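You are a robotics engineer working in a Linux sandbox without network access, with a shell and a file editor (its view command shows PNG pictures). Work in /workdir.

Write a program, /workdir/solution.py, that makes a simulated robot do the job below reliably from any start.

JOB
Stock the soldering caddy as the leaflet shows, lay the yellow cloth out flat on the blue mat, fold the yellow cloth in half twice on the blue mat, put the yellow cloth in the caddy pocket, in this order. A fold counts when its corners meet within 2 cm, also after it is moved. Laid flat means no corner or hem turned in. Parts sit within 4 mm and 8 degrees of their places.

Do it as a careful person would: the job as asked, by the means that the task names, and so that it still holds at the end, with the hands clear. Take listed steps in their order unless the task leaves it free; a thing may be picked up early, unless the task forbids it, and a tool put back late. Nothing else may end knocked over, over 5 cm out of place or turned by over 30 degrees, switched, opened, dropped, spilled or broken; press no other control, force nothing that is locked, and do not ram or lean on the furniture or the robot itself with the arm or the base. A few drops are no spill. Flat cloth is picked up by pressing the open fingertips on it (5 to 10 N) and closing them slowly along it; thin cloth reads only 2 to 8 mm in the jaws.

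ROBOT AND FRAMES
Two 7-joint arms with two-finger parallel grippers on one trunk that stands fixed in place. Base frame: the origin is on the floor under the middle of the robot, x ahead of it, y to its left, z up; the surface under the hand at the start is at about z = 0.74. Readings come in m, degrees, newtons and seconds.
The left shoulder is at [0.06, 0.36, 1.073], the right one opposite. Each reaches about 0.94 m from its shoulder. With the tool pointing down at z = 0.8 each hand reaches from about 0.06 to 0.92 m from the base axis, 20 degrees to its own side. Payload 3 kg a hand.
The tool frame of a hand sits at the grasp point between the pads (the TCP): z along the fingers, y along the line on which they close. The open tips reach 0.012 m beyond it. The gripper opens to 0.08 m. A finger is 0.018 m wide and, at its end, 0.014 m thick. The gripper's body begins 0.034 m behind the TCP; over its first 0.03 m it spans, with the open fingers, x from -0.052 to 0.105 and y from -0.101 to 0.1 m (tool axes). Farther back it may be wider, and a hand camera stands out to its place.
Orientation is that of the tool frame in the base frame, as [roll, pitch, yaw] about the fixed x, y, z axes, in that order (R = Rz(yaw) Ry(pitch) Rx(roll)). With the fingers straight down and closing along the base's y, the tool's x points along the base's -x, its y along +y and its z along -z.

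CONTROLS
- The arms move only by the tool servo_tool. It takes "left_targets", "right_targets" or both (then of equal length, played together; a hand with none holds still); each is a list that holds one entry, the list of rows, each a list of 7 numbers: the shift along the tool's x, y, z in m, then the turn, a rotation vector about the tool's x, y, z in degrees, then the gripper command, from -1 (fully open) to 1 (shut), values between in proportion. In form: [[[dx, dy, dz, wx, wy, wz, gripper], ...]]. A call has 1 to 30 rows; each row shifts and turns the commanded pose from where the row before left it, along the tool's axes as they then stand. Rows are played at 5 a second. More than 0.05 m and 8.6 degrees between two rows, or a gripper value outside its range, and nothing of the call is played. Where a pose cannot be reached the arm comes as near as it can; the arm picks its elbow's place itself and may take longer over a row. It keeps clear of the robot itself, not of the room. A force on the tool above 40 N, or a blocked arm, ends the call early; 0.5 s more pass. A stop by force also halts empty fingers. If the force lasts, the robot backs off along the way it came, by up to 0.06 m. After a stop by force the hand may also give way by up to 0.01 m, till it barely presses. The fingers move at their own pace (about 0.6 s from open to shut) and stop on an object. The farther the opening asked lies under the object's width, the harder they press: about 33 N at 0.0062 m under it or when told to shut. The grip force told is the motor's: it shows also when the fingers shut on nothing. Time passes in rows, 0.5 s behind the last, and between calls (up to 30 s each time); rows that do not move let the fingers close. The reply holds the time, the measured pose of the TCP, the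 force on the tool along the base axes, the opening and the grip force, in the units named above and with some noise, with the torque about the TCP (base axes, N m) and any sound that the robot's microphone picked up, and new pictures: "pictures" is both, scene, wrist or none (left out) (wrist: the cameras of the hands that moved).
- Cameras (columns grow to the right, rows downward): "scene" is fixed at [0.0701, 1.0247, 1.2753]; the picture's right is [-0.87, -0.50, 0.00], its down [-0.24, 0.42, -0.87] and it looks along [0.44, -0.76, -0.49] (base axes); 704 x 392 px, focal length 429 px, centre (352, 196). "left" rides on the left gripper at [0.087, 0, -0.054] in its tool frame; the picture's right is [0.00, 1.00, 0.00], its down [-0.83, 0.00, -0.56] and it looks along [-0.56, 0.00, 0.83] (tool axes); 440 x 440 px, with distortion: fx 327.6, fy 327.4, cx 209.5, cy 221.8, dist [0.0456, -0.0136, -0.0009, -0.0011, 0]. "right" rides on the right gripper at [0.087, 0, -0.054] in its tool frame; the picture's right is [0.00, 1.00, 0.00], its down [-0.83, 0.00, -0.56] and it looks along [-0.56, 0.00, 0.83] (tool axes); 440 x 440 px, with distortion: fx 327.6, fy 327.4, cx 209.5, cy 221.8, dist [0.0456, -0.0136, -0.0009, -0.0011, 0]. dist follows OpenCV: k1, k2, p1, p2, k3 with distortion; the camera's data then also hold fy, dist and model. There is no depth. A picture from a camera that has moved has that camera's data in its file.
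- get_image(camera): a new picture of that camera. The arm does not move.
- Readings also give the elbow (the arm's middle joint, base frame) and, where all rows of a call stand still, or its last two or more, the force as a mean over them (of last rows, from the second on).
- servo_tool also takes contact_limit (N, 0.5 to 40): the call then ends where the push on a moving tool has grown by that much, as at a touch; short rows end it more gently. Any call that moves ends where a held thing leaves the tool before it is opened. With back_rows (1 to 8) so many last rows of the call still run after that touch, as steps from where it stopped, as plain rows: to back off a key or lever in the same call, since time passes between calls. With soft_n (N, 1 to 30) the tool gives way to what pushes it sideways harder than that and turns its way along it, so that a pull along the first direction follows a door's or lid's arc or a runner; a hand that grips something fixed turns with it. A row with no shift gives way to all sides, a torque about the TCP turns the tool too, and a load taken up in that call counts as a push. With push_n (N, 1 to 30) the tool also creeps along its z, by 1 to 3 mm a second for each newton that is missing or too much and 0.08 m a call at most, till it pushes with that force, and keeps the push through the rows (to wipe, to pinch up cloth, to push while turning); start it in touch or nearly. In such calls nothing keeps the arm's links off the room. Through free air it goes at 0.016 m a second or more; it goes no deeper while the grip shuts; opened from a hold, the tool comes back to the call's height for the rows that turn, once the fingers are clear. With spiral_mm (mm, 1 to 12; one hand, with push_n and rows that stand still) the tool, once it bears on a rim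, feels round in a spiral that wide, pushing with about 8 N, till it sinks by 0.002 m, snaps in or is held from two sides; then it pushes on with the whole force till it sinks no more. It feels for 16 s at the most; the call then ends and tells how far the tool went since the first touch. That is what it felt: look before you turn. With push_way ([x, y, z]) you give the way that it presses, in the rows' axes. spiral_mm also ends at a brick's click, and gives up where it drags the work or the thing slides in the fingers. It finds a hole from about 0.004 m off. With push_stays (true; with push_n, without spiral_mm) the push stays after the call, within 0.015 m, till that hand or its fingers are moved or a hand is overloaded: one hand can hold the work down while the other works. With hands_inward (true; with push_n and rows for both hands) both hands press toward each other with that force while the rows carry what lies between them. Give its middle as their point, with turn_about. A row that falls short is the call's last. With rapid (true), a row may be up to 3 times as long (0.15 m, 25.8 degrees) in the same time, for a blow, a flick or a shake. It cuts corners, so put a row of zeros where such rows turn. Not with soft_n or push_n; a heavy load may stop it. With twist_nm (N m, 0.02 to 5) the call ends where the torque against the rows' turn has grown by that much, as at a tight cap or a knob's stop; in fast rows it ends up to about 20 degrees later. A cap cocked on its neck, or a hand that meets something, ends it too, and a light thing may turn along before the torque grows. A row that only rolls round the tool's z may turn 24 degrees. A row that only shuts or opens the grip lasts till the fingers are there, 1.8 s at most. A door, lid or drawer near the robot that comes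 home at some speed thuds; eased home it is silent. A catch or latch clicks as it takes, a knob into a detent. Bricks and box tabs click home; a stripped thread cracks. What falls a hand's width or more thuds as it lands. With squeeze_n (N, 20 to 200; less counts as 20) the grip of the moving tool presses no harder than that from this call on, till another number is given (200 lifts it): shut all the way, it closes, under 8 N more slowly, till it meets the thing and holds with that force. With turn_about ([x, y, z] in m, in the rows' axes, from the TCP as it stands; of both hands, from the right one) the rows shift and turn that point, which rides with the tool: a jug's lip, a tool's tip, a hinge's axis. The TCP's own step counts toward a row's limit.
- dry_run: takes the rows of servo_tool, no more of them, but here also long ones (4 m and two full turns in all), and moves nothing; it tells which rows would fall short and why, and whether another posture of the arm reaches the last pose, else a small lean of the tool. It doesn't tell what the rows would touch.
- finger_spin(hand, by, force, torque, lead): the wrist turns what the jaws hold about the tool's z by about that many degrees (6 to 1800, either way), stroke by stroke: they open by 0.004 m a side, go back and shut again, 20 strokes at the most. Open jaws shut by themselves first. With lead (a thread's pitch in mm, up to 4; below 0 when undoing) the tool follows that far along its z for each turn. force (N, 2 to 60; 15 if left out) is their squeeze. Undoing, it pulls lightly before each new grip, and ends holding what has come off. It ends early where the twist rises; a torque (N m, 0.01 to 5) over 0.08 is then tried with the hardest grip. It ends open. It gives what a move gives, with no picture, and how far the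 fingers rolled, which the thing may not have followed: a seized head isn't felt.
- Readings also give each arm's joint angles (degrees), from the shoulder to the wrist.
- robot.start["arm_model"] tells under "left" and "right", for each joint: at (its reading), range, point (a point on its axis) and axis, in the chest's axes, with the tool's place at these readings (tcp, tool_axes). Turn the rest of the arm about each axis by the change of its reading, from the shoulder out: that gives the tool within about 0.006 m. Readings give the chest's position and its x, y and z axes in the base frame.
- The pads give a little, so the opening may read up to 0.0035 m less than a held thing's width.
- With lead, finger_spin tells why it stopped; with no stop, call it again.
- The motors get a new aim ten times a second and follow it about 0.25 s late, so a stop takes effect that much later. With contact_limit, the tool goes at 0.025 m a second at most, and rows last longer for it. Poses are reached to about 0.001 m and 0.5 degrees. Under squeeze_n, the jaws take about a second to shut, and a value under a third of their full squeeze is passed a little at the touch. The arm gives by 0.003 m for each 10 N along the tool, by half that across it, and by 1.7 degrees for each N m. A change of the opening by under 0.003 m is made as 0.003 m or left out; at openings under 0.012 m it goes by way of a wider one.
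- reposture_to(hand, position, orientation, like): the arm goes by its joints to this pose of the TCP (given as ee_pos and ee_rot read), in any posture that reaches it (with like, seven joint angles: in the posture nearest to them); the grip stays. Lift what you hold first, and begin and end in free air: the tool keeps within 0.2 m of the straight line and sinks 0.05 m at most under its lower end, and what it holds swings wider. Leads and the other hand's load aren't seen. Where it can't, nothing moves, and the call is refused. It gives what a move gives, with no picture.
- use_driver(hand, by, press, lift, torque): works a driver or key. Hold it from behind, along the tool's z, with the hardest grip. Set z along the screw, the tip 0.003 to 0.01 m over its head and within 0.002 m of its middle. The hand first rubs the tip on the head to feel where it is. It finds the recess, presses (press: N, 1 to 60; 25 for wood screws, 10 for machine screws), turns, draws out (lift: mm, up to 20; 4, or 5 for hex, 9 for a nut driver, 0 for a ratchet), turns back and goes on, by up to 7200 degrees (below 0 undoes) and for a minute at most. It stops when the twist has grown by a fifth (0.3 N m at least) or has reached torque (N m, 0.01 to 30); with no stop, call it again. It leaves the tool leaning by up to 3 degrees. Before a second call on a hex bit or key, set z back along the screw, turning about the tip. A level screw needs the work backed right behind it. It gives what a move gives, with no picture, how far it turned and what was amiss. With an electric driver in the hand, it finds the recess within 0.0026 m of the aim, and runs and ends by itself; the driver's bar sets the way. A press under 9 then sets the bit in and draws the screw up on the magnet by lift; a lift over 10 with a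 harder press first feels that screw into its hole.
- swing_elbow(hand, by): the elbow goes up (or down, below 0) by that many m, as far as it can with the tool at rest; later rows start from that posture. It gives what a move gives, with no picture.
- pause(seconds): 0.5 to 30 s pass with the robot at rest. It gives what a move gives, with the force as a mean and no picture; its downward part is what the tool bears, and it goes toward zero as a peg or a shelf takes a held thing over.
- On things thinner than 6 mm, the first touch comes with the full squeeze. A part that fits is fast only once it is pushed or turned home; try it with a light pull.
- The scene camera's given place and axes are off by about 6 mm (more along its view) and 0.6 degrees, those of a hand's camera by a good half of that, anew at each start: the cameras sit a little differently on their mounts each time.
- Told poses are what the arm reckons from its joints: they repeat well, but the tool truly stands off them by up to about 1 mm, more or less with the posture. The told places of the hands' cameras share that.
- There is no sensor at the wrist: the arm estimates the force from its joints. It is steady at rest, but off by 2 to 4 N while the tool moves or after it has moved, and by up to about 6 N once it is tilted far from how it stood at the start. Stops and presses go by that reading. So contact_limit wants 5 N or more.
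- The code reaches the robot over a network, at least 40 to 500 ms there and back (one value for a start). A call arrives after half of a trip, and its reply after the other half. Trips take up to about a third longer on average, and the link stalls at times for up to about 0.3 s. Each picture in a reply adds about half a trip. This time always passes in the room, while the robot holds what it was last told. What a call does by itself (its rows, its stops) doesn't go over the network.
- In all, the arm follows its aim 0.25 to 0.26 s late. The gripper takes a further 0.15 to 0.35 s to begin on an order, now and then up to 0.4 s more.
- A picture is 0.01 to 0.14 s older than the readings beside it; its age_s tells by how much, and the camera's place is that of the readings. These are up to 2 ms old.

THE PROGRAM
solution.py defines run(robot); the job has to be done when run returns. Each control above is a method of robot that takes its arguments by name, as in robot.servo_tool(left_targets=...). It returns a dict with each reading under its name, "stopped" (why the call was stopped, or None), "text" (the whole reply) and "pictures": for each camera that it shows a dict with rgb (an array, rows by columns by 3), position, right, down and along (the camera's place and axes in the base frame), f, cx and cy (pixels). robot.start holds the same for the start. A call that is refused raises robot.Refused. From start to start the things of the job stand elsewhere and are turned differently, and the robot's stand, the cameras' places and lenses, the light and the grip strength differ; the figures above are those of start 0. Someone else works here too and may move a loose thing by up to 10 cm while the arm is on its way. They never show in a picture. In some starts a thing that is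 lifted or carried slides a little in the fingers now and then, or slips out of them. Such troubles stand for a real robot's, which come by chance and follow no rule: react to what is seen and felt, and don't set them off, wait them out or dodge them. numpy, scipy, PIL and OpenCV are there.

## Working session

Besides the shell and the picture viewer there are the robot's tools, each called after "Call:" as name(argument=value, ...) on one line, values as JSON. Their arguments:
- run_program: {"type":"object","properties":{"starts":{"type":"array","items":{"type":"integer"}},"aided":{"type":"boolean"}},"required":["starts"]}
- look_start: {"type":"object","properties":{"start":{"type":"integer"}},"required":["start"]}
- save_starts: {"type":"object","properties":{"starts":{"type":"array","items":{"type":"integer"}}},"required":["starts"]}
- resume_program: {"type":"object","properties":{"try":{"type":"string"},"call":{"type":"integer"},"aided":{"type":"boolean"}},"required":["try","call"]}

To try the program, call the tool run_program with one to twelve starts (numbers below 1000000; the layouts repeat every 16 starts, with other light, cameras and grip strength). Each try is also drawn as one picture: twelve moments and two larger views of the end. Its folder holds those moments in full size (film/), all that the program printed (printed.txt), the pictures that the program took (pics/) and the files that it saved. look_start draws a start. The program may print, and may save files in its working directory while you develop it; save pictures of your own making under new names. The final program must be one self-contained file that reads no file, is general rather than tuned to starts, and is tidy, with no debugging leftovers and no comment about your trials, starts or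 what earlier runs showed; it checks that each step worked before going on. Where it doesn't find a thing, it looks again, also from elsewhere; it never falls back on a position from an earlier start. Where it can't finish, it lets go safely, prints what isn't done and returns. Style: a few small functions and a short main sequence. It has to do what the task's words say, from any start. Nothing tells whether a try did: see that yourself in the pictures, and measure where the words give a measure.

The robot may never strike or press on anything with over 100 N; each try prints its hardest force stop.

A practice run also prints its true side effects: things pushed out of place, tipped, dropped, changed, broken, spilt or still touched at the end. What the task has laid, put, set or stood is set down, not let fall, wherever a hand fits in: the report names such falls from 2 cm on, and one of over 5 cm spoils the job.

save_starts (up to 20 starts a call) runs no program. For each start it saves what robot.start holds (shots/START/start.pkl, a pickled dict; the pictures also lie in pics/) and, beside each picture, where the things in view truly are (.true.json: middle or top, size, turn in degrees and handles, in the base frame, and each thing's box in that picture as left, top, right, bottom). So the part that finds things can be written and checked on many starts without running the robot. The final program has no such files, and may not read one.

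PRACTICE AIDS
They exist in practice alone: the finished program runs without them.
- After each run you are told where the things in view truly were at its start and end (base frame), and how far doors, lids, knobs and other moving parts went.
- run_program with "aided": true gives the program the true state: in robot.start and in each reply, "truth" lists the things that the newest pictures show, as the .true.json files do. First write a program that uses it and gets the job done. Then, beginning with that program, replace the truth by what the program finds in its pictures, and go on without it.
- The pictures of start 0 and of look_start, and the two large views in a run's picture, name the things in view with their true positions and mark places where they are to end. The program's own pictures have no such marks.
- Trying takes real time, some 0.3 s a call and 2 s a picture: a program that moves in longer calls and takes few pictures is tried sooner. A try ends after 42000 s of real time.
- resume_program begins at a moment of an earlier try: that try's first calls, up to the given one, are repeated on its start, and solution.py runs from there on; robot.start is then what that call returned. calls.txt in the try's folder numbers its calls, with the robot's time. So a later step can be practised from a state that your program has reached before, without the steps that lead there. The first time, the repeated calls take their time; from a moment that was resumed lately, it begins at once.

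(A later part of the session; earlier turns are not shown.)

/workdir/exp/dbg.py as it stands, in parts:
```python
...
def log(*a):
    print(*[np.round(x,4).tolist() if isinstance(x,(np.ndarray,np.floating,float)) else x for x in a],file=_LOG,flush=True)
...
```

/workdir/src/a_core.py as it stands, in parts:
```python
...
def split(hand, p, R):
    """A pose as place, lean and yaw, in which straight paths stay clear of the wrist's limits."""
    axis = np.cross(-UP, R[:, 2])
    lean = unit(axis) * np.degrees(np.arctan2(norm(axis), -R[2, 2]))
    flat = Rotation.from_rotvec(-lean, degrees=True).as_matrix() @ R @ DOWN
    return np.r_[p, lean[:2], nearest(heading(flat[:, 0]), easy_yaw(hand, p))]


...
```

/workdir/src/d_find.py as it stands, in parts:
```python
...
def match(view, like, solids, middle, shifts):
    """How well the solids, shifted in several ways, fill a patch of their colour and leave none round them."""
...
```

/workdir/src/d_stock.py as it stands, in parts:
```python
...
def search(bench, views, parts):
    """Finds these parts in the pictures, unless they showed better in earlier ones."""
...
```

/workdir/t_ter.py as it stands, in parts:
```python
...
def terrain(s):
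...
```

```bash
cd /workdir && cat src/e_shape.py; cat exp/watch.py exp/e31.py exp/dbg.py b.sh
```

```text
# ---------------------------------------------------------------- the cloth: its shape

SIDE = 0.295
STEP = 0.002


class Shape:
    """The cloth's outline on the mat as seen from an eye, counterclockwise in even steps, with its tips."""

    def __init__(self, points, eye):
        ring = np.r_[points, points[:1]]
        along = np.r_[0, np.cumsum(norm(np.diff(ring, axis=0)))]
        ring = np.stack([np.interp(np.arange(0, along[-1], STEP), along, c) for c in ring.T], 1)
        area = cv2.contourArea(ring.astype(np.float32), oriented=True)
        self.ring = ndimage.gaussian_filter1d(ring if area > 0 else ring[::-1], 0.7, axis=0, mode="wrap")
        self.area, self.middle, self.eye = abs(area), ring.mean(0), eye
        back, ahead = (np.roll(self.ring, k, 0) - self.ring for k in (12, -12))
        angle = (heading(back.T) - heading(ahead.T)) % 360
        self.tips = list(np.nonzero((angle == ndimage.minimum_filter1d(angle, 21, mode="wrap")) & (angle < 140))[0])

    def __getitem__(self, index):
        return self.ring[index % len(self.ring)]

    def between(self, i, j):
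        return self[np.arange(i, j + np.sign(j - i), np.sign(j - i))]

    def line(self, i, j):
        """A point of the outline between two indices, and the outward normal there."""
        points = self.between(min(i, j), max(i, j))
        half = len(points) // 2
        return points.mean(0), -across(unit(points[-half:].mean(0) - points[:half].mean(0)))

    def waviness(self, i, j):
        points = self.between(i, j)
        return abs((points - points[0]) @ across(unit(points[-1] - points[0]))).max()

    def corner(self, i):
        """Where the hems at a tip would meet, and how much (0 to 1) the tip looks like a flat corner."""
        (a, m), (b, n) = self.line(i - 28, i - 7), self.line(i + 7, i + 28)
        if abs(m @ n) > 0.8:
            return self[i], 0.0
        meet = np.linalg.solve([m, n], [a @ m, b @ n])
        missing = norm(self.between(i - 8, i + 8) - meet).min()
        wavy = sum(self.waviness(i + 2 * s, i + 55 * s) for s in (-1, 1))
        return meet, np.exp(-(m @ n / 0.33) ** 2 - (missing / 0.012) ** 2 - (wavy / 0.028) ** 2)

    def frame(self, u):
        """The rectangle that the hems lie on: its middle, its direction nearest to u, and its size along and across that."""
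        def misfit(x):
            return (abs((self.ring - x[:2]) @ np.c_[toward(x[2]), across(toward(x[2]))]) - x[3:] / 2).max(1)

        angle = nearest(cv2.minAreaRect(np.float32(self.ring * 1000))[2], heading(u), 90)
        x = np.r_[self.middle, angle, np.ptp(self.ring @ np.c_[toward(angle), across(toward(angle))], axis=0) - 0.005]
        for scale in (0.004, 0.0015):
            x = least_squares(misfit, x, loss="cauchy", f_scale=scale, x_scale=[1, 1, 400, 1, 1]).x
        return x[:2], toward(x[2]), x[3:]

    def corners(self, u):
        """Where the hems near each corner would meet, in the order of corners_of."""
        middle, u, size = self.frame(u)
        axes, found = np.c_[u, across(u)], []
        for corner in (corners_of(middle, u, *size) - middle) @ axes:
            inside = (corner - (self.ring - middle) @ axes) * np.sign(corner)
            hems = [inside[(abs(inside[:, 1 - k] - 0.04) < 0.027) & (inside[:, k] < 0.03), k] for k in (0, 1)]
            found.append(middle + axes @ (corner - np.sign(corner) * [np.percentile(np.r_[hem, 0.03], 30) for hem in hems]))
        return np.array(found)

    def missing(self, corners):
        return np.array([norm(self.ring - corner).min() for corner in corners])

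    def ends(self, corners):
        """The points of the outline that lie farthest toward the corners."""
        return self.ring[np.argmax(self.ring @ (corners - self.middle).T, 0)]

    def shortfalls(self, corners):
        """How much the left, the far, the right and the near hem lack."""
        return SIDE - norm(self.ends(corners) - np.roll(self.ends(corners), -1, 0))

    def flaw(self):
        """How much (m) a hem or a corner lacks at worst, if the cloth is to lie flat."""
        middle, u, size = self.frame(toward(0))
        missing = self.missing(self.corners(u))
        dent = (size / 2 - abs((self.ring - middle) @ np.c_[u, across(u)])).min(1).max()
        log("  flat?", round(self.area / SIDE ** 2, 3), size, np.round(missing, 3), dent)  #DEV
        return max(*missing, *abs(size - SIDE), 0.75 * dent, (1 - self.area / SIDE ** 2) * 0.22)

    def mismatch(self, u, deep, wide):
        """By how much (m) layers stand out at worst, if the cloth is to be folded to this size; a lack counts for less."""
        corners = self.corners(u)
        excess = norm(corners - np.roll(corners, -1, 0)) - [deep, wide, deep, wide]
        log("  folded?", (excess * 1000).round(1), "missing", (self.missing(corners) * 1000).round(), round(self.area / deep / wide, 3))  #DEV
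        return max(excess.max(), -excess.min() / 3, self.missing(corners).max() / 3, (1 - self.area / deep / wide) / 25)

    def is_folded(self):
        return self.area < 0.6 * SIDE ** 2 and self.area > 0.85 * np.prod(cv2.minAreaRect(np.float32(self.ring))[1])

    def edge(self, start, way):
        """Where the outline lies from a place in the cloth, going one way."""
        ahead = (abs((self.ring - start) @ across(way)) < 0.035) & ((self.ring - start) @ way > 0)
        return start + way * np.percentile((self.ring[ahead] - start) @ way, 40)


def corners_of(middle, u, deep, wide):
    """Near left, far left, far right and near right."""
    return np.array([middle + u * deep / 2 * a + across(u) * wide / 2 * b for a, b in ((-1, 1), (1, 1), (1, -1), (-1, -1))])


def park(rig, bench, hand):
    left_rest = above(np.maximum(bench.corner + [0.18, 0.42], [0.5, 0]), 0.28), tool(-60)
    rig.travel(hand, *(RIGHT_REST if hand == "right" else left_rest))


def camera_over(middle, height):
    """The right hand's pose for a look at a place, from as nearly above it as the arm reaches."""
    out = unit(middle - SHOULDER["right"][:2])
    for pitch in range(28, -1, -4):
        pose = camera_at(above(middle - out * height * np.tan(np.radians(28 - pitch)), height), max(heading(out), 20), pitch)
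        if reach_left("right", *pose) > 0.01:
            break
    return pose


def look_at_cloth(rig, bench, middle=None, height=0.002):
    """The cloth's shape, seen from above a place or over the whole free strip, failing that from elsewhere."""
    rig.lift(HANDS, 0.1)
    park(rig, bench, "left")
    wide = [camera_at(above(bench.corner + [0.075, y], 0.47), 0, 10) for y in (-0.2, 0.1, -0.35)]
    for pose in wide if middle is None else [camera_over(middle, 0.37 if height > 0.002 else 0.41)] + wide:
        rig.travel("right", *pose)
        view = bench.note(rig.view("right"))
        cl("state" if middle is None else "close")  #DEV
        outlines, _ = cv2.findContours(yellow(view).astype(np.uint8), cv2.RETR_EXTERNAL, cv2.CHAIN_APPROX_NONE)
        if any(cv2.contourArea(outline) > 1500 for outline in outlines):
            return Shape(view.on_level(max(outlines, key=cv2.contourArea)[:, 0], MAT + height)[:, :2], view.at)
    raise Unfinished("the cloth was not found")


def corner_heights(rig, bench, shape, corners):
    """How high the corners stand: as far up their lines of sight from above as a low view across the cloth shows yellow."""
    ends, ups, heights = shape.ends(corners), np.arange(0, 0.04, 0.0005), np.zeros(4)
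    for hand, other, pair in (("left", "right", [2, 3]), ("right", "left", [0, 1])):
        way = unit(corners[pair].mean(0) - shape.middle)
        park(rig, bench, other)
        rig.travel(hand, *in_reach(hand, *camera_at(above(shape.middle - way * 0.13, 0.14), heading(way), -24)))
        view = rig.view(hand)
        keep("low", view, shape, corners, pair)  #DEV
        for i in pair:
            foot = above(ends[i] + unit(shape.middle - ends[i]) * 0.002, 0.002)
            sight = foot + np.outer(ups, (shape.eye - foot) / (shape.eye - foot)[2])
            seen = np.r_[0, ups[sample(yellow(view), view.pixels(sight)) > 0.5], 1]
            heights[i] = seen[np.argmax(np.diff(seen) > 0.004)]
    return heights
KEPT=[]; _WAS={}
import pickle as _pk
_look,_heights,_note=look_at_cloth,corner_heights,note_truth
def note_truth(reply):
    _note(reply)
    for t in reply.get('truth') or []:
        if t['name']!='yellow cloth' and 'centre' in t and WATCH[0]:
            c=np.array(t['centre']); d=norm(c-_WAS.setdefault(t['name'],c))
            if d>.003: log('MOVED',t['name'],round(d*1000),'t',reply.get('t')); _WAS[t['name']]=c
WATCH=[0]
def keep(tag,view,shape,corners,pair):
    KEPT.append(0)
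    if tag=="low": return
    _pk.dump(dict(tag=tag,shot=view.shot,at=view.at,R=view.R,fingers=view.fingers,ring=shape.ring,eye=shape.eye,middle=shape.middle,corners=corners,pair=pair,true=true() if 'yellow cloth' in TRUTH else None),open('keep%03d.pkl'%len(KEPT),'wb'))
def peek(rig,bench,shape,u):
    c=shape.corners(u); out=unit(c[1]-SHOULDER['right'][:2]); keep('top',rig.view('right'),shape,c,[1])
    rig.travel('right',*in_reach('right',*camera_at(above(c[1]-out*.05,.2),max(heading(out),20),22))); keep('peek',rig.view('right'),shape,c,[1]); log('PEEK',len(KEPT))
def corner_heights(rig,bench,shape,corners):
    h=_heights(rig,bench,shape,corners); t=true(); z=np.array([t[np.argmin(norm(t[:,:2]-c)),2]-MAT for c in corners])
    log('HEIGHTS',len(KEPT),(h*1000).round().astype(int),'true',(z*1000).round().astype(int),'t',rig.now['t']); return h
def look_at_cloth(rig,bench,middle=None,height=.002):
    if middle is None and (rig.now['t']>T_END or _time.time()-_T0>WALL): raise Unfinished('time')
    return _look(rig,bench,middle,height)
def run(robot):
    import traceback
    rig=Rig(robot); note_truth(robot.start); bench=meet_bench(rig)
    log('SETUP',START,(bench.caddy[0].round(4).tolist(),rig.mount['left'].round(4).tolist(),rig.mount['right'].round(4).tolist()))
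    if not STOCK:
        for p in bench.parts: p.pose=bench.seat(p,90)
    for step in (stock,stow_cloth)[not STOCK:]:
        WATCH[0]=step is stow_cloth
        try: step(rig,bench); print(step.__name__,'done',rig.now['t'])
        except Unfinished as why: print('UNFINISHED',why); clear_hands(rig)
        except Exception: log(traceback.format_exc()); print('CRASH',step.__name__); clear_hands(rig)
        say(rig,'END '+step.__name__)
PICS='none'; T_END=3200; WALL=6000; STOCK=1
_pocket=into_pocket
def into_pocket(rig,bench,place):
    ok=_pocket(rig,bench,place); log('RESULT',ok,rig.now['t'])
    if ok and (rig.now['t']>T_END-900 or _time.time()-_T0>WALL-1800): return True
    return False
import time as _time, os as _os
_T0=_time.time()
_LOG=open('log.txt','w')
try: START=int(_os.getcwd().split('start')[-1])
except Exception: START=0
VAR=START//16
TRUTH={}
def log(*a):
    print(*[np.round(x,4).tolist() if isinstance(x,(np.ndarray,np.floating,float)) else x for x in a],file=_LOG,flush=True)
def note_truth(reply):
    for t in reply.get('truth') or []: TRUTH[t['name']]=t
def say(rig, tag, hands=HANDS):
    n=rig.now
    log(tag, 't',n['t'], 'real %.0f'%(_time.time()-_T0), *[f"| {h[0]} {n[h+'_ee_pos']} F {n[h+'_ft_force']} w {n[h+'_grip_width']}" for h in hands])
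def cl(tag):
    c=TRUTH.get('yellow cloth')
    if c: log(tag,c['own_corners'],'open',c['lies_open'],'top',c['top_z'],{k:v for k,v in c.items() if k not in ('name','centre','corners','own_corners','lies_open','top_z','box')} or '')
TN={'mask bottle':'solder mask bottle','tinner pot':'tip tinner pot','paste jar':'solder paste jar'}
def tell(part, text):
    t=TRUTH.get(TN.get(part.name,part.name))
    if not part.pose: return log('  ',part.name,text,'NOT FOUND',t and t['centre'])
    log('  ',part.name,text,'at',part.pose[0].round(3),'tilt %.0f'%part.tilt(),*(['err',((part.pose[0]-t['centre'])*1000).round(1),'true tilt',t['tilt']] if t else []))
def true(): return np.array(TRUTH['yellow cloth']['own_corners'])
def gaps(tag):
    if 'yellow cloth' not in TRUTH: return
    c=true(); t=TRUTH['yellow cloth']; log(tag,'gaps',(np.sort([norm(c[i]-c[j]) for i in range(4) for j in range(i)])*1000).round().astype(int),'xy',(c[:,:2]*1000).round().astype(int),'z',((c[:,2]-MAT)*1000).round().astype(int),'top',round((t['top_z']-MAT)*1000),'open',t['lies_open'])
def aimed(grips):
    if 'yellow cloth' not in TRUTH: return
    c=true()[:,:2]; v=unit(grips[0].point-grips[1].point); u=-across(v); q=(c-grips[0].point)@np.c_[u,v]; o=np.argsort(-q[:,1])
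    log('AIM off',np.round([-1000*q[o[:2],0].mean(),-1000*q[o[2:],0].mean()],1),'len',np.round(1000*abs(q[o[::2],0]-q[o[1::2],0])),'z',((true()[o,2]-MAT)*1000).round(),'w',grips[0].wide,'open',TRUTH['yellow cloth']['lies_open'])
#!/bin/bash
./build.sh src/a_core.py src/b_view.py exp/dbg.py src/c_parts.py src/d_find.py src/d_bench.py src/d_stock.py src/e_shape.py src/f_cloth.py src/g_main.py "$@"
```

```bash
cd /workdir && ls runs | tail -14; d=$(ls -d runs/051_start784); ls $d; grep -n "STOP" $d/log.txt | head -40; grep SETUP $d/log.txt; cat src/d_bench.py
```

```text
050_start774
050_start775
051_start777
051_start779
051_start780
051_start781
051_start783
051_start784
051_start785
051_start786
051_start788
051_start789
051_start790
051_start792
calls.txt
film
film.png
keep017.pkl
keep018.pkl
keep019.pkl
keep020.pkl
log.txt
pics
printed.txt
solution.py
28:  STOP 86.6 stopped in row 3 (left hand): the force on the tool changed by as much as was asked; the c
46:  STOP 137.4 stopped in row 3 (left hand): the force on the tool changed by as much as was asked; the c
56:  STOP 158.9 stopped in row 3 (left hand): the force on the tool changed by as much as was asked; the c
66:  STOP 180.9 stopped in row 3 (left hand): the force on the tool changed by as much as was asked; the c
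123:  STOP 355.4 stopped in row 3 (left hand): the force on the tool changed by as much as was asked; the c
131:  STOP 378.6 stopped in row 3 (left hand): the force on the tool changed by as much as was asked; the c
141:  STOP 407.8 stopped in row 3 (left hand): the force on the tool changed by as much as was asked; the c
151:  STOP 431.4 stopped in row 3 (left hand): the force on the tool changed by as much as was asked; the c
172:  STOP 499.5 stopped in row 11 (left hand): the force on the tool changed by as much as was asked; the 
183:  STOP 560.1 stopped in row 11 (right hand): the force on the tool changed by as much as was asked; the
195:  STOP 627.6 stopped in row 17 (right hand): the force on the tool changed by as much as was asked; the
204:  STOP 666.9 stopped in row 11 (right hand): the force on the tool changed by as much as was asked; the
217:  STOP 745.7 stopped in row 16 (left hand): the held thing left the tool; the commanded pose is now the
219:  STOP 756.5 stopped in row 18 (right hand): the force on the tool changed by as much as was asked; the
230:  STOP 826.5 stopped in row 16 (left hand): the held thing left the tool; the commanded pose is now the
232:  STOP 839.4 stopped in row 29 (left hand): the force on the tool changed by as much as was asked; the 
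258:  STOP 988.7 stopped in row 8 (right hand): the force on the tool changed by as much as was asked; the 
268:  STOP 1039.8 stopped in row 5 (left hand): the force on the tool passed its limit at 43 N (the readings
276:  STOP 1096.6 stopped in row 5 (left hand): the force on the tool passed its limit at 45 N (the readings
283:  STOP 1152.9 stopped in row 5 (left hand): the force on the tool passed its limit at 46 N (the readings
293:  STOP 1206.9 stopped in row 7 (left hand): the force on the tool passed its limit at 47 N (the readings
309:  STOP 1280.1 stopped in row 5 (left hand): the force on the tool passed its limit at 46 N (the readings
333:  STOP 1420.7 stopped in row 6 (left hand): the force on the tool changed by as much as was asked; the c
376:  STOP 1601.2 stopped in row 16 (left hand): the held thing left the tool; the commanded pose is now the
403:  STOP 1769.8 stopped in row 19 (left hand): the force on the tool changed by as much as was asked; the 
443:  STOP 2007.6 stopped in row 10 (left hand): the force on the tool changed by as much as was asked; the 
455:  STOP 2080.4 stopped in row 5 (left hand): the force on the tool passed its limit at 69 N (the readings
461:  STOP 2117.1 stopped in row 4 (left hand): the force on the tool passed its limit at 65 N (the readings
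471:  STOP 2150.5 stopped in row 7 (left hand): the force on the tool passed its limit at 44 N (the readings
485:  STOP 2217.5 stopped in row 5 (left hand): the force on the tool passed its limit at 68 N (the readings
493:  STOP 2260.2 stopped in row 5 (left hand): the force on the tool passed its limit at 60 N (the readings
504:  STOP 2298.3 stopped in row 7 (left hand): the force on the tool passed its limit at 48 N (the readings
518:  STOP 2362.0 stopped in row 4 (left hand): the force on the tool passed its limit at 56 N (the readings
524:  STOP 2400.8 stopped in row 5 (left hand): the force on the tool passed its limit at 70 N (the readings
534:  STOP 2435.7 stopped in row 7 (left hand): the force on the tool passed its limit at 49 N (the readings
550:  STOP 2507.2 stopped in row 5 (left hand): the force on the tool passed its limit at 77 N (the readings
560:  STOP 2552.3 stopped in row 4 (left hand): the force on the tool passed its limit at 55 N (the readings
568:  STOP 2592.5 stopped in row 4 (left hand): the force on the tool passed its limit at 54 N (the readings
581:  STOP 2634.5 stopped in row 6 (left hand): the force on the tool passed its limit at 52 N (the readings
593:  STOP 2698.9 stopped in row 4 (left hand): the force on the tool passed its limit at 56 N (the readings
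SETUP 784 ([0.5849, 0.2053, 0.772], [0.0005, 0.0008, 0.0059, -0.0017, 0.0031, 0.0024], [-0.003, -0.0019, -0.003, -0.0025, 0.0039, 0.0028])
# ---------------------------------------------------------------- the bench

CELL = 0.002
LEVELS = MAT + 0.0001 + np.r_[np.arange(0, 0.11, 0.002), np.arange(0.11, 0.28, 0.01)]
FIXTURES = [box((-0.135, -0.285, -0.032), (0.135, 0.215, -0.022)), box((-0.106, -0.271, -0.03), (0.106, 0.065, -0.018)),
            box((-0.122, -0.285, -0.03), (0.122, -0.27, -0.012)), box((-0.122, 0.06, -0.03), (0.122, 0.082, -0.012)),
            box((-0.106, -0.064, -0.02), (0.106, 0.065, 0)), box((-0.106, -0.271, -0.02), (0.106, -0.264, 0)),
            box((-0.106, -0.271, -0.02), (-0.1, 0, 0)), box((0.1, -0.271, -0.02), (0.106, 0, 0)),
            box((0.025, -0.82, -0.032), (0.3, -0.775, 0.015)), box((-0.2, -0.82, -0.032), (0.3, -0.797, 0.015))]
SHELF = np.array([0.25, 0.11, 0.285])


class Bench:
    """Where the caddy and the parts are, and where the mat has been seen to be free."""

    def __init__(self, caddy, parts, views):
        self.caddy, self.parts = caddy, parts
        board = placed(np.mgrid[-0.12:0.12:0.005, 0.085:0.205:0.005, -0.022:-0.021].reshape(3, -1).T, caddy)
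        self.grey = np.nanmedian(np.vstack([sample(view.rgb, view.pixels(board), np.nan) for view in views]), 0)
        self.grid = np.mgrid[-0.36:0.46:CELL, -0.8:0.66:CELL, 0:1][..., 0].transpose(1, 2, 0) + above(caddy[0], 0)
        self.free = self.grid[..., 0] < caddy[0][0] + np.where(self.grid[..., 1] < caddy[0][1] - 0.66, 0.28, 0.15)
        self.corner, self.pocket = placed(np.array([[-0.185, -0.285, 0], [0, -0.164, 0]]), caddy)[:, :2]

    def note(self, view):
        self.free |= sample((blue(view) | yellow(view)) & ~view.covered_by(view.fingers, 3), view.pixels(self.grid)) > 0.5
        return classify(view, self.parts, self.grey)

    def cells(self, points):
        return (points[..., :2] - self.grid[0, 0, :2]) / CELL

    def footprint(self, corners):
        mask = np.zeros(self.free.shape, np.uint8)
        return cv2.fillConvexPoly(mask, cv2.convexHull(np.int32(self.cells(corners)[:, ::-1] * 16)), 1, shift=4) > 0

    def solids(self, but=()):
        return [solid for part in self.parts if part.pose and part not in but for solid in part.at()]

    def heights(self, solids, sides):
        """The height of everything on the bench; what is not known is taken to rise like the leaflet, its sides so many times steeper."""
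        for solid in solids:
            self.free |= cv2.dilate(np.uint8(self.footprint(solid)), np.ones((7, 7))) > 0
        patches = ndimage.label(self.free)[0]
        heights = MAT + np.clip(2.7 * CELL * (ndimage.distance_transform_edt(patches != patches[0, 0], (1, sides)) - 1), 0, 0.265)
        for solid in [placed(corners, self.caddy) for corners in FIXTURES] + solids:
            faces, under = ConvexHull(solid).equations, self.footprint(solid)
            faces = faces[faces[:, 2] > 0.05]
            heights[under] = np.maximum(heights[under], ((self.grid[under][:, :2] @ faces[:, :2].T + faces[:, 3]) / -faces[:, 2]).min(1))
        return heights

    def under_shelf(self, pose):
        """Whether the hand keeps clear of the wall shelf behind the board."""
        return not (placed(placed(PALM_SKIN, pose), inverse(self.caddy)) > SHELF).all(1).any()

    def seat(self, part, yaw):
        return compose(self.caddy, (np.r_[part.hole, HOLE_FLOOR - CADDY_TOP + part.size[2] / 2], turn(UP, yaw)))


def skin(solids, step):
    """Points all over the faces of convex solids."""
    weights = np.array([(a, b, 40 - a - b) for a in range(41) for b in range(41 - a)]) / 40
    points = np.vstack([weights @ corners[face] for corners in solids for face in ConvexHull(corners).simplices])
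    return points[np.unique(np.round(points / step), axis=0, return_index=True)[1]]


PALM_SKIN = skin(PALM, 0.008)
FINGER_SKIN = skin([box((-0.009, 0, -0.008), (0.009, 0.014, 0.012)), box((-0.0105, 0.005, -0.034), (0.0105, 0.027, -0.008))], 0.003)


class Terrain:
    """The room that the bench leaves to a hand that comes straight down."""

    def __init__(self, bench, solids, sides=1):
        self.bench, self.heights = bench, bench.heights(solids, sides)
        gaps = [cv2.distanceTransform(np.uint8(self.heights < z), cv2.DIST_L2, 5) * CELL for z in LEVELS]
        self.gaps = np.array([0 * gaps[0]] + gaps, np.float32)

    def cell(self, points):
        return tuple(np.clip(np.int32(self.bench.cells(points) + 0.5), 0, np.array(self.heights.shape) - 1).T)

    def room(self, points):
        """The level distance from each point to anything that is as high."""
        return self.gaps[(np.searchsorted(LEVELS, points[:, 2]), *self.cell(points))] - CELL / 2

    def room_for_hand(self, pose, opening):
        finger = FINGER_SKIN + [0, opening / 2, 0]
        return min(self.room(placed(np.r_[finger, finger * [1, -1, 1]], raised(pose, -0.001))).min(),
                   self.room(placed(PALM_SKIN, raised(pose, -0.003))).min() - 0.005)

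    def keep_off(self, p, R):
        """The place, drawn back as far as it takes to keep the gripper's body off the things on the bench."""
        places, palm = p + np.arange(0, 0.3, 0.005)[:, None] * [-1, 0, 0.3], PALM_SKIN @ R.T - 0.003 * UP
        q = next((q for q in places if self.room(q + palm).min() > 0.003), p)  #DEV
        if norm(q - p) > 0.001 and p[2] < MAT + 0.06: log("  KEPT OFF", p, q - p)  #DEV
        return next((q for q in places if self.room(q + palm).min() > 0.003), p)
```

```bash
cd /workdir && d=runs/051_start784; sed -n 259,310p $d/log.txt | cut -c1-260; grep -n -B3 -A1 "1039.8\|2080.4" $d/calls.txt | cut -c1-900; cat $d/printed.txt | tail -20 | cut -c1-400
```

```text
tightened 0.225 to 0.234 t 988.7 real 1439 | l [0.6644, -0.1451, 1.0432] F [-0.4, -3.1, 1.3] w 0.0029 | r [0.7187, -0.3785, 1.0418] F [-1.4, 2.6, 2.3] w 0.0029
  laid flipped True rest 0.0067 right
  unwind right [-42.2, -7.4, 48.4, 111.9, 6.5, 83.2, 4.3] [6.6, -4.9, 2.1, 112.0, 1.6, 82.8, 8.5]
state [[0.5, -0.446, 0.752], [0.771, -0.339, 0.741], [0.646, -0.073, 0.758], [0.388, -0.2, 0.749]] open 0.98 top 0.758 
  flat? 0.974 [0.2899, 0.2933] [0.016, 0.0, 0.003, 0.005] 0.0084
close [[0.5, -0.446, 0.752], [0.771, -0.339, 0.741], [0.646, -0.073, 0.758], [0.388, -0.2, 0.749]] open 0.98 top 0.758 
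  flat? 0.984 [0.2915, 0.2936] [0.009, 0.001, 0.002, 0.004] 0.0085
  flat? 0.984 [0.2915, 0.2936] [0.009, 0.001, 0.002, 0.004] 0.0085
HEIGHTS 4 [8, 16, 0, 8] true [9, 18, 1, 12] t 1030.2
  STOP 1039.8 stopped in row 5 (left hand): the force on the tool passed its limit at 43 N (the readings
lip grip 1 t 1057.5 real 1506 | l [0.3954, -0.1985, 0.7572] F [0.8, 0.4, 1.8] w 0.0
close [[0.5, -0.446, 0.752], [0.771, -0.339, 0.741], [0.646, -0.073, 0.758], [0.389, -0.2, 0.75]] open 0.98 top 0.758 
  flat? 0.984 [0.2917, 0.2936] [0.009, 0.001, 0.002, 0.004] 0.0087
  flat? 0.984 [0.2917, 0.2936] [0.009, 0.001, 0.002, 0.004] 0.0087
  SHORT 1070.9 {'right': [0.002, -0.002, -0.001, 0.4, 0.002, 0.3]}
HEIGHTS 6 [9, 16, 0, 9] true [10, 18, 1, 12] t 1084.7
  SHORT 1093.1 {'left': [-0.0, 0.003, -0.002, 0.33, 0.481, 0.163]}
  STOP 1096.6 stopped in row 5 (left hand): the force on the tool passed its limit at 45 N (the readings
  SHORT 1106.5 {'left': [0.003, -0.001, 0.003, -0.267, 0.093, 0.221]}
lip grip 1 t 1113.6 real 1543 | l [0.3957, -0.1974, 0.7582] F [0.8, 1.6, -2.9] w 0.0
close [[0.5, -0.446, 0.752], [0.771, -0.339, 0.741], [0.646, -0.073, 0.758], [0.39, -0.2, 0.75]] open 0.98 top 0.758 
  flat? 0.984 [0.2915, 0.2935] [0.009, 0.001, 0.003, 0.005] 0.0088
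  flat? 0.984 [0.2915, 0.2935] [0.009, 0.001, 0.003, 0.005] 0.0088
HEIGHTS 8 [10, 16, 0, 8] true [10, 18, 1, 12] t 1142.2
  STOP 1152.9 stopped in row 5 (left hand): the force on the tool passed its limit at 46 N (the readings
lip grip 1 t 1171.3 real 1585 | l [0.3955, -0.1968, 0.758] F [-0.3, 1.4, 0.7] w 0.0
close [[0.5, -0.446, 0.752], [0.771, -0.339, 0.741], [0.646, -0.073, 0.758], [0.39, -0.2, 0.749]] open 0.98 top 0.758 
  flat? 0.985 [0.2916, 0.2936] [0.009, 0.001, 0.003, 0.004] 0.008
  flat? 0.985 [0.2916, 0.2936] [0.009, 0.001, 0.003, 0.004] 0.008
HEIGHTS 10 [9, 15, 0, 8] true [9, 18, 1, 12] t 1199.8
  flat? 0.985 [0.2916, 0.2936] [0.009, 0.001, 0.003, 0.004] 0.008
  gate 0.0091 [-0.0038, -0.0038, 0.0046, 0.0196] [0.009, 0.015, 0.0, 0.008] 0.001 0.04100000113248825
  flat? 0.985 [0.2916, 0.2936] [0.009, 0.001, 0.003, 0.004] 0.008
  plan 3.6139 left [[0.6534, -0.0729], [0.767, -0.3317]] 0.1432
  STOP 1206.9 stopped in row 7 (left hand): the force on the tool passed its limit at 47 N (the readings
  PINCH FAILED
state [[0.5, -0.446, 0.752], [0.771, -0.339, 0.741], [0.646, -0.073, 0.758], [0.39, -0.2, 0.749]] open 0.98 top 0.758 
  flat? 0.976 [0.2902, 0.2934] [0.015, 0.001, 0.004, 0.005] 0.0085
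close [[0.5, -0.446, 0.752], [0.771, -0.339, 0.741], [0.646, -0.073, 0.758], [0.39, -0.2, 0.749]] open 0.98 top 0.758 
  flat? 0.984 [0.2916, 0.2935] [0.009, 0.001, 0.003, 0.005] 0.0082
  unwind right [6.0, -20.5, -41.7, 130.5, -14.9, 65.9, -27.5] [-40.4, -15.0, 0.5, 130.8, 0.2, 64.0, -39.8]
  wipe left [0.3772, -0.1925] 0.0586 0.0147
  SHORT 1232.8 {'left': [0.0, -0.001, 0.004, -0.158, 0.159, 0.273]}
  SHORT 1242.2 {'left': [-0.003, 0.002, -0.0, -0.497, 0.058, 0.199]}
  unwind right [-10.4, 27.1, 29.9, 83.7, -13.5, 101.0, 0.8] [19.3, 24.5, -8.0, 83.8, -0.8, 99.6, -8.6]
close [[0.5, -0.446, 0.752], [0.771, -0.339, 0.741], [0.646, -0.073, 0.758], [0.383, -0.197, 0.747]] open 0.98 top 0.758 
  flat? 0.987 [0.2917, 0.2938] [0.006, 0.001, 0.002, 0.005] 0.0082
  unwind right [-4.2, -17.6, -32.7, 130.3, -10.6, 64.9, -31.1] [-40.3, -14.8, 0.5, 130.5, 0.0, 64.2, -39.8]
  SHORT 1263.1 {'left': [-0.001, -0.003, -0.002, -0.21, -0.236, -0.1]}
HEIGHTS 12 [7, 16, 0, 8] true [7, 18, 1, 12] t 1269.7
  STOP 1280.1 stopped in row 5 (left hand): the force on the tool passed its limit at 46 N (the readings
lip grip 1 t 1295.8 real 1675 | l [0.3949, -0.1977, 0.7582] F [-0.4, -0.6, -0.2] w 0.0
464-464 1030.4 s get_image
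465-465 1035.0 s servo_tool
466-466 1037.9 s servo_tool
467:467 1039.8 s servo_tool
468-468 1042.5 s servo_tool
--
863-863 2069.9 s get_image
864-864 2075.1 s servo_tool
865-865 2078.6 s servo_tool
866:866 2080.4 s servo_tool
867-867 2083.1 s servo_tool
stock done 471.2
UNFINISHED time
```

```bash
cd /workdir && d=runs/051_start784; ls $d/film; ls $d/pics | tail -5; grep -n "" $d/log.txt | sed -n 450,472p | cut -c1-220; cat mp.py | head -20
```

```text
00_0s.png
01_88s.png
02_145s.png
03_281s.png
04_545s.png
05_845s.png
06_1043s.png
07_1428s.png
08_1957s.png
09_2537s.png
10_2815s.png
11_3215s.png
990_right.png
994_left.json
994_left.png
998_right.json
998_right.png
450:  flat? 0.947 [0.2867, 0.2941] [0.02, 0.004, 0.002, 0.005] 0.0241
451:  wipe left [0.3596, -0.1835] 0.0807 0.0145
452:close [[0.479, -0.444, 0.749], [0.74, -0.316, 0.743], [0.611, -0.086, 0.745], [0.37, -0.204, 0.721]] open 0.96 top 0.76 
453:  flat? 0.952 [0.2871, 0.2945] [0.02, 0.004, 0.002, 0.005] 0.0225
454:HEIGHTS 28 [0, 16, 2, 6] true [-19, 5, 3, 9] t 2069.7
455:  STOP 2080.4 stopped in row 5 (left hand): the force on the tool passed its limit at 69 N (the readings
456:close [[0.479, -0.444, 0.749], [0.74, -0.316, 0.743], [0.611, -0.086, 0.745], [0.37, -0.204, 0.721]] open 0.96 top 0.76 
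457:  flat? 0.952 [0.287, 0.2944] [0.02, 0.005, 0.002, 0.005] 0.0225
458:  flat? 0.952 [0.287, 0.2944] [0.02, 0.005, 0.002, 0.005] 0.0225
459:HEIGHTS 30 [0, 16, 2, 4] true [-19, 5, 3, 9] t 2105.7
460:  SHORT 2113.9 {'left': [0.001, 0.003, -0.001, 0.224, 0.003, 0.232]}
461:  STOP 2117.1 stopped in row 4 (left hand): the force on the tool passed its limit at 65 N (the readings
462:close [[0.479, -0.444, 0.749], [0.74, -0.316, 0.743], [0.611, -0.086, 0.745], [0.37, -0.204, 0.721]] open 0.96 top 0.76 
463:  flat? 0.952 [0.2869, 0.2946] [0.019, 0.004, 0.002, 0.005] 0.0222
464:  flat? 0.952 [0.2869, 0.2946] [0.019, 0.004, 0.002, 0.005] 0.0222
465:  SHORT 2137.5 {'left': [0.002, -0.001, -0.002, -0.05, 0.087, -0.1]}
466:HEIGHTS 32 [0, 15, 2, 4] true [-19, 5, 3, 9] t 2143.3
467:  flat? 0.952 [0.2869, 0.2946] [0.019, 0.004, 0.002, 0.005] 0.0222
468:  gate 0.0191 [0.0368, 0.0131, 0.0068, 0.011] [0.0, 0.015, 0.0025, 0.004] 0.001 0.03500000014901161
469:  flat? 0.952 [0.2869, 0.2946] [0.019, 0.004, 0.002, 0.005] 0.0222
470:  plan 4.9438 left [[0.6156, -0.0751], [0.7364, -0.3104]] 0.1261
471:  STOP 2150.5 stopped in row 7 (left hand): the force on the tool passed its limit at 44 N (the readings
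472:  PINCH FAILED
#!/usr/bin/env python3
# mp.py cols scale crop(y0:y1 or -) RUN:name,name ...   names like 125r, or -3l (3rd picture of that camera from the end)
import sys,glob,cv2,numpy as np,os
cols=int(sys.argv[1]); sc=float(sys.argv[2]); y0,y1=(0,440) if sys.argv[3]=='-' else map(int,sys.argv[3].split(':')); ims=[]
for a in sys.argv[4:]:
    r,names=a.split(':'); run=sorted(glob.glob('runs/'+r.replace('_','_start')+'*'))[0]
    for n in names.split(','):
        cam={'l':'left','r':'right'}[n[-1]]; k=int(n[:-1]); f=sorted(glob.glob(f'{run}/pics/*_{cam}.png'))[k] if k<0 else f'{run}/pics/{k:03d}_{cam}.png'
        im=cv2.imread(f)[::-1,::-1][y0:y1]; im=cv2.resize(im,None,fx=sc,fy=sc,interpolation=cv2.INTER_AREA if sc<1 else cv2.INTER_CUBIC)
        cv2.putText(im,run[-3:]+':'+os.path.basename(f)[:5],(3,im.shape[0]-5),0,.45,(0,0,255),1); ims.append(im)
while len(ims)%cols: ims.append(ims[0]*0)
cv2.imwrite('v/m.png',np.vstack([np.hstack(ims[i:i+cols]) for i in range(0,len(ims),cols)]))
```

View /workdir/runs/051_start784/film.png

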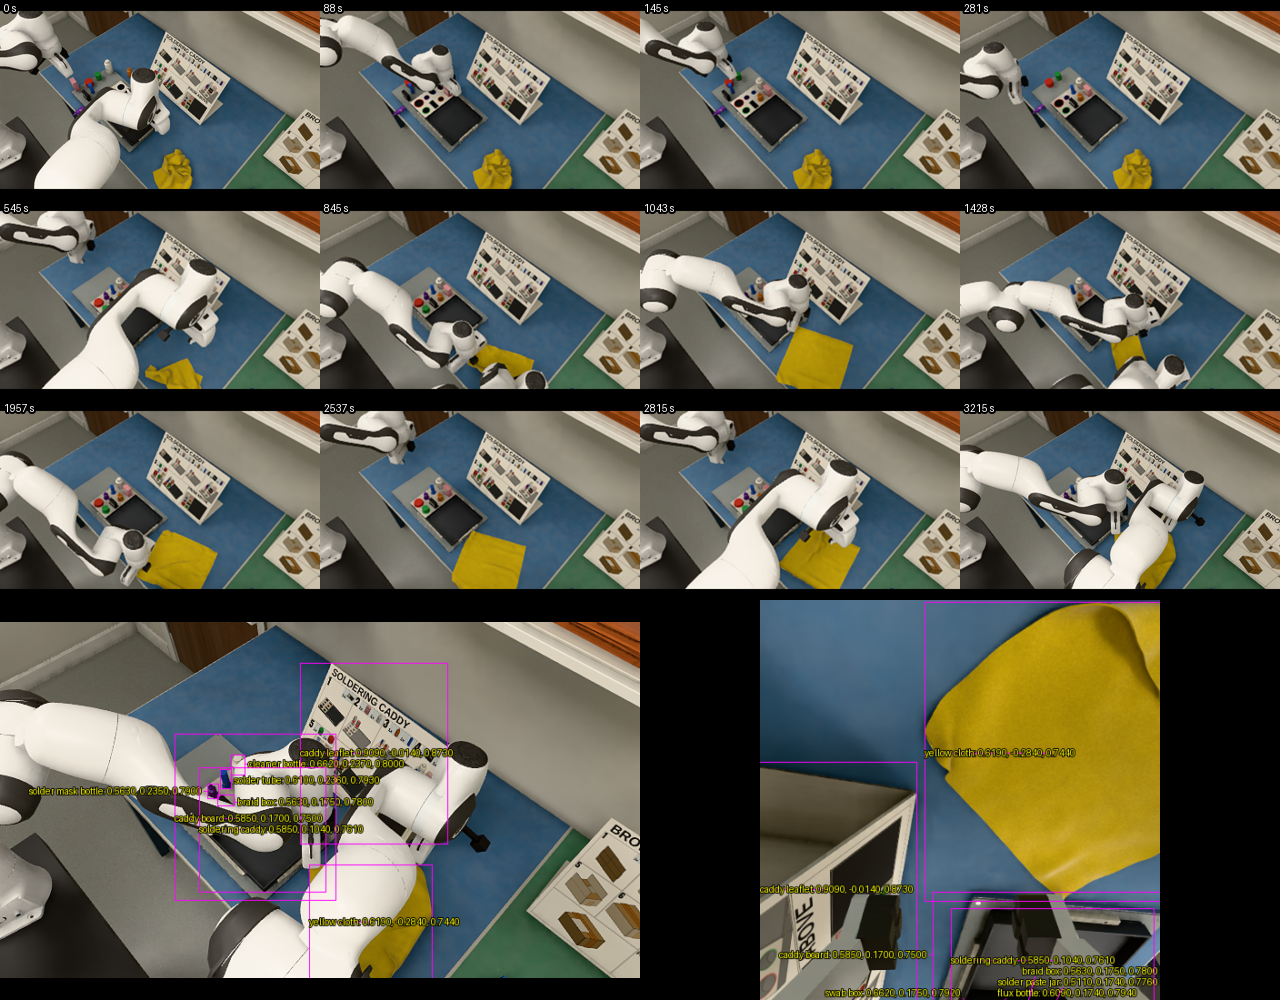

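```bash
cd /workdir
cat > t_pf.py <<'E'
import sys,glob,re,collections,numpy as np
for runs in sys.argv[1:]:
    T=collections.defaultdict(list)
    for r in runs.split(','):
      for f in glob.glob(f'runs/{r}_*/log.txt'):
        L=open(f).read().split('\n'); stop=0; re_=0
        for i,l in enumerate(L):
            if l.startswith('state') or l.startswith('close'): stop=0; re_=0
            if 'passed its limit' in l and 'right hand' in l: stop=int(re.search(r'at (\d+) N',l)[1])
            if 'REGRIP right' in l: re_=1
            m=re.match(r'pinched (\w+) (\d) stretch \[(.*?)\]',l)
            if m and '| r' in l and m[1]=='Pinch':
                s=float(m[3].split()[-1]); w=float(l.split(' w ')[-1]); T[int(np.clip(np.floor(s/.03+1e-6),-4,2))].append((stop>0,w<=.0009,re_,stop))
    print(runs)
    for k in sorted(T): a=np.array(T[k]); print('  %.2f n %d stop %.2f fail %.2f regrip %.2f max %d'%(k*.03,len(a),*a[:,:3].mean(0),a[:,3].max()))
E
python3 t_pf.py 044,048,049,050 051; cat t_sp.py | head -30; sed -n 1,400p src/d_stock.py | grep -n "^def \|^class " 
```

```text
044,048,049,050
  -0.12 n 18 stop 0.44 fail 0.00 regrip 0.00 max 60
  -0.09 n 16 stop 0.25 fail 0.00 regrip 0.00 max 90
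  -0.06 n 30 stop 0.40 fail 0.00 regrip 0.00 max 60
  -0.03 n 54 stop 0.13 fail 0.00 regrip 0.00 max 64
  0.00 n 57 stop 0.07 fail 0.00 regrip 0.00 max 62
  0.03 n 114 stop 0.01 fail 0.00 regrip 0.01 max 51
  0.06 n 501 stop 0.01 fail 0.01 regrip 0.01 max 51
051
  -0.12 n 11 stop 0.45 fail 0.00 regrip 0.09 max 58
  -0.09 n 13 stop 0.54 fail 0.00 regrip 0.00 max 54
  -0.06 n 17 stop 0.24 fail 0.00 regrip 0.00 max 53
  -0.03 n 20 stop 0.20 fail 0.00 regrip 0.00 max 57
  0.00 n 24 stop 0.12 fail 0.00 regrip 0.04 max 66
  0.03 n 33 stop 0.00 fail 0.09 regrip 0.12 max 0
  0.06 n 180 stop 0.01 fail 0.02 regrip 0.02 max 53
# spreads by true-corner features: t_sp.py RUNS
import sys,re,glob,numpy as np
def load(runs):
  R=[]
  for run in runs:
   for f in sorted(glob.glob(f'runs/{run}_start*/log.txt')):
    op=None
    for l in open(f):
        if l.startswith(('state','close')):
            b=float(l.split('open ')[1].split()[0]); c=np.array(eval(l[5:l.index(' open')]))
            if op and 'kind' in op: op['to']=b; op['c2']=c; R.append(op)
            op={'from':b,'f':f[5:17],'stop':0,'c':c,'force':0}
        elif op is None: continue
        elif l.startswith('  plan'):
            op['worth']=float(l.split()[1]); op['kind']='P'; op['lead']=l.split()[2]; g=op['g']=np.array(eval(re.search(r'\[\[.*\]\]',l)[0]))
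            d=np.linalg.norm(g[:,None]-op['c'][None,:,:2],axis=2); op['i']=d.argmin(1); op['d']=d.min(1); op['adj']=(op['i'][0]-op['i'][1])%2==1; op['span']=np.linalg.norm(g[0]-g[1]); op['line']=np.degrees(np.arctan2(*(g[0]-g[1])[::-1]))
        elif l.startswith('  sweep'): op['kind']='SW'; op['g']=np.array(eval(re.search(r'\[.*\]',l)[0])); op['d']=np.linalg.norm(op['g']-op['c'][:,:2],axis=1).min()
        elif l.startswith('pinched') and 'w' not in op:
            op['w']=[float(x)*1000 for x in re.findall(r' w ([0-9.]+)',l)]; m=re.search(r'stretch \[(.*?)\]',l); op['st']=min(map(float,m[1].split())) if m else np.nan
        elif l.startswith('tightened'): op['t']=[float(l.split()[1]),float(l.split()[3])]
        elif 'laid flipped' in l: op['flip']='True' in l
        elif l.startswith('  STOP') and 'changed by as much' not in l:
            op['stop']+=1; op['force']+='left the tool' not in l
        elif l.startswith('AIM'): op=None
  return R
def show(t,S):
    if S: print('%-34s n%3d  from %.2f to %.2f  q %s  >=.87: %2d >=.96: %d'%(t,len(S),np.mean([o['from'] for o in S]),np.mean([o['to'] for o in S]),np.percentile([o['to'] for o in S],[10,25,50,75,90]).round(2),sum(o['to']>=.87 for o in S),sum(o['to']>=.96 for o in S)))
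if __name__=='__main__':
  R=load(sys.argv[1:]); P=[o for o in R if o['kind']=='P' and 'flip' in o]
  for fl in (True,False):
7:def look_around(rig, caddy, yaws, beside=0.16):
18:def set_right_camera(rig, parts, caddy):
30:def meet_bench(rig):
56:def shows(view, part, others):
62:def search(bench, views, parts):
75:def survey(rig, bench, views):
88:def look_again(rig, bench, part):
111:def ease(terrain, pose, opening):
123:def grips_on(part, pose):
143:def picks(bench, part, others):
155:def boxed_in(bench, part):
164:def free_spots(bench, terrain, to_stay=False):
173:def can_be_raised(terrain, part, pose, uprights):
180:def goals_for(bench, terrain, part, seat):
193:def path_between(start, end):
198:def plan_shift(rig, bench, part, seat):
220:def come_above(rig, pose, opening):
227:def feel_down(rig, pose, last, opening):
236:def release(rig, opening):
243:def holds(rig, width):
247:def take(rig, part, grip, width, opening):
260:def in_hand(rig, bench, part, grip):
274:def hover(rig, bench, part, grip, goal):
282:def press_home(rig, part):
294:def insert(rig, bench, part, grip, width, goal):
319:def set_down(rig, bench, part, grip, width, goal):
331:def viewpoint(bench, part):
337:def shift(rig, bench, part, seat):
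355:def advance(rig, bench, aside):
370:def stock(rig, bench):
```

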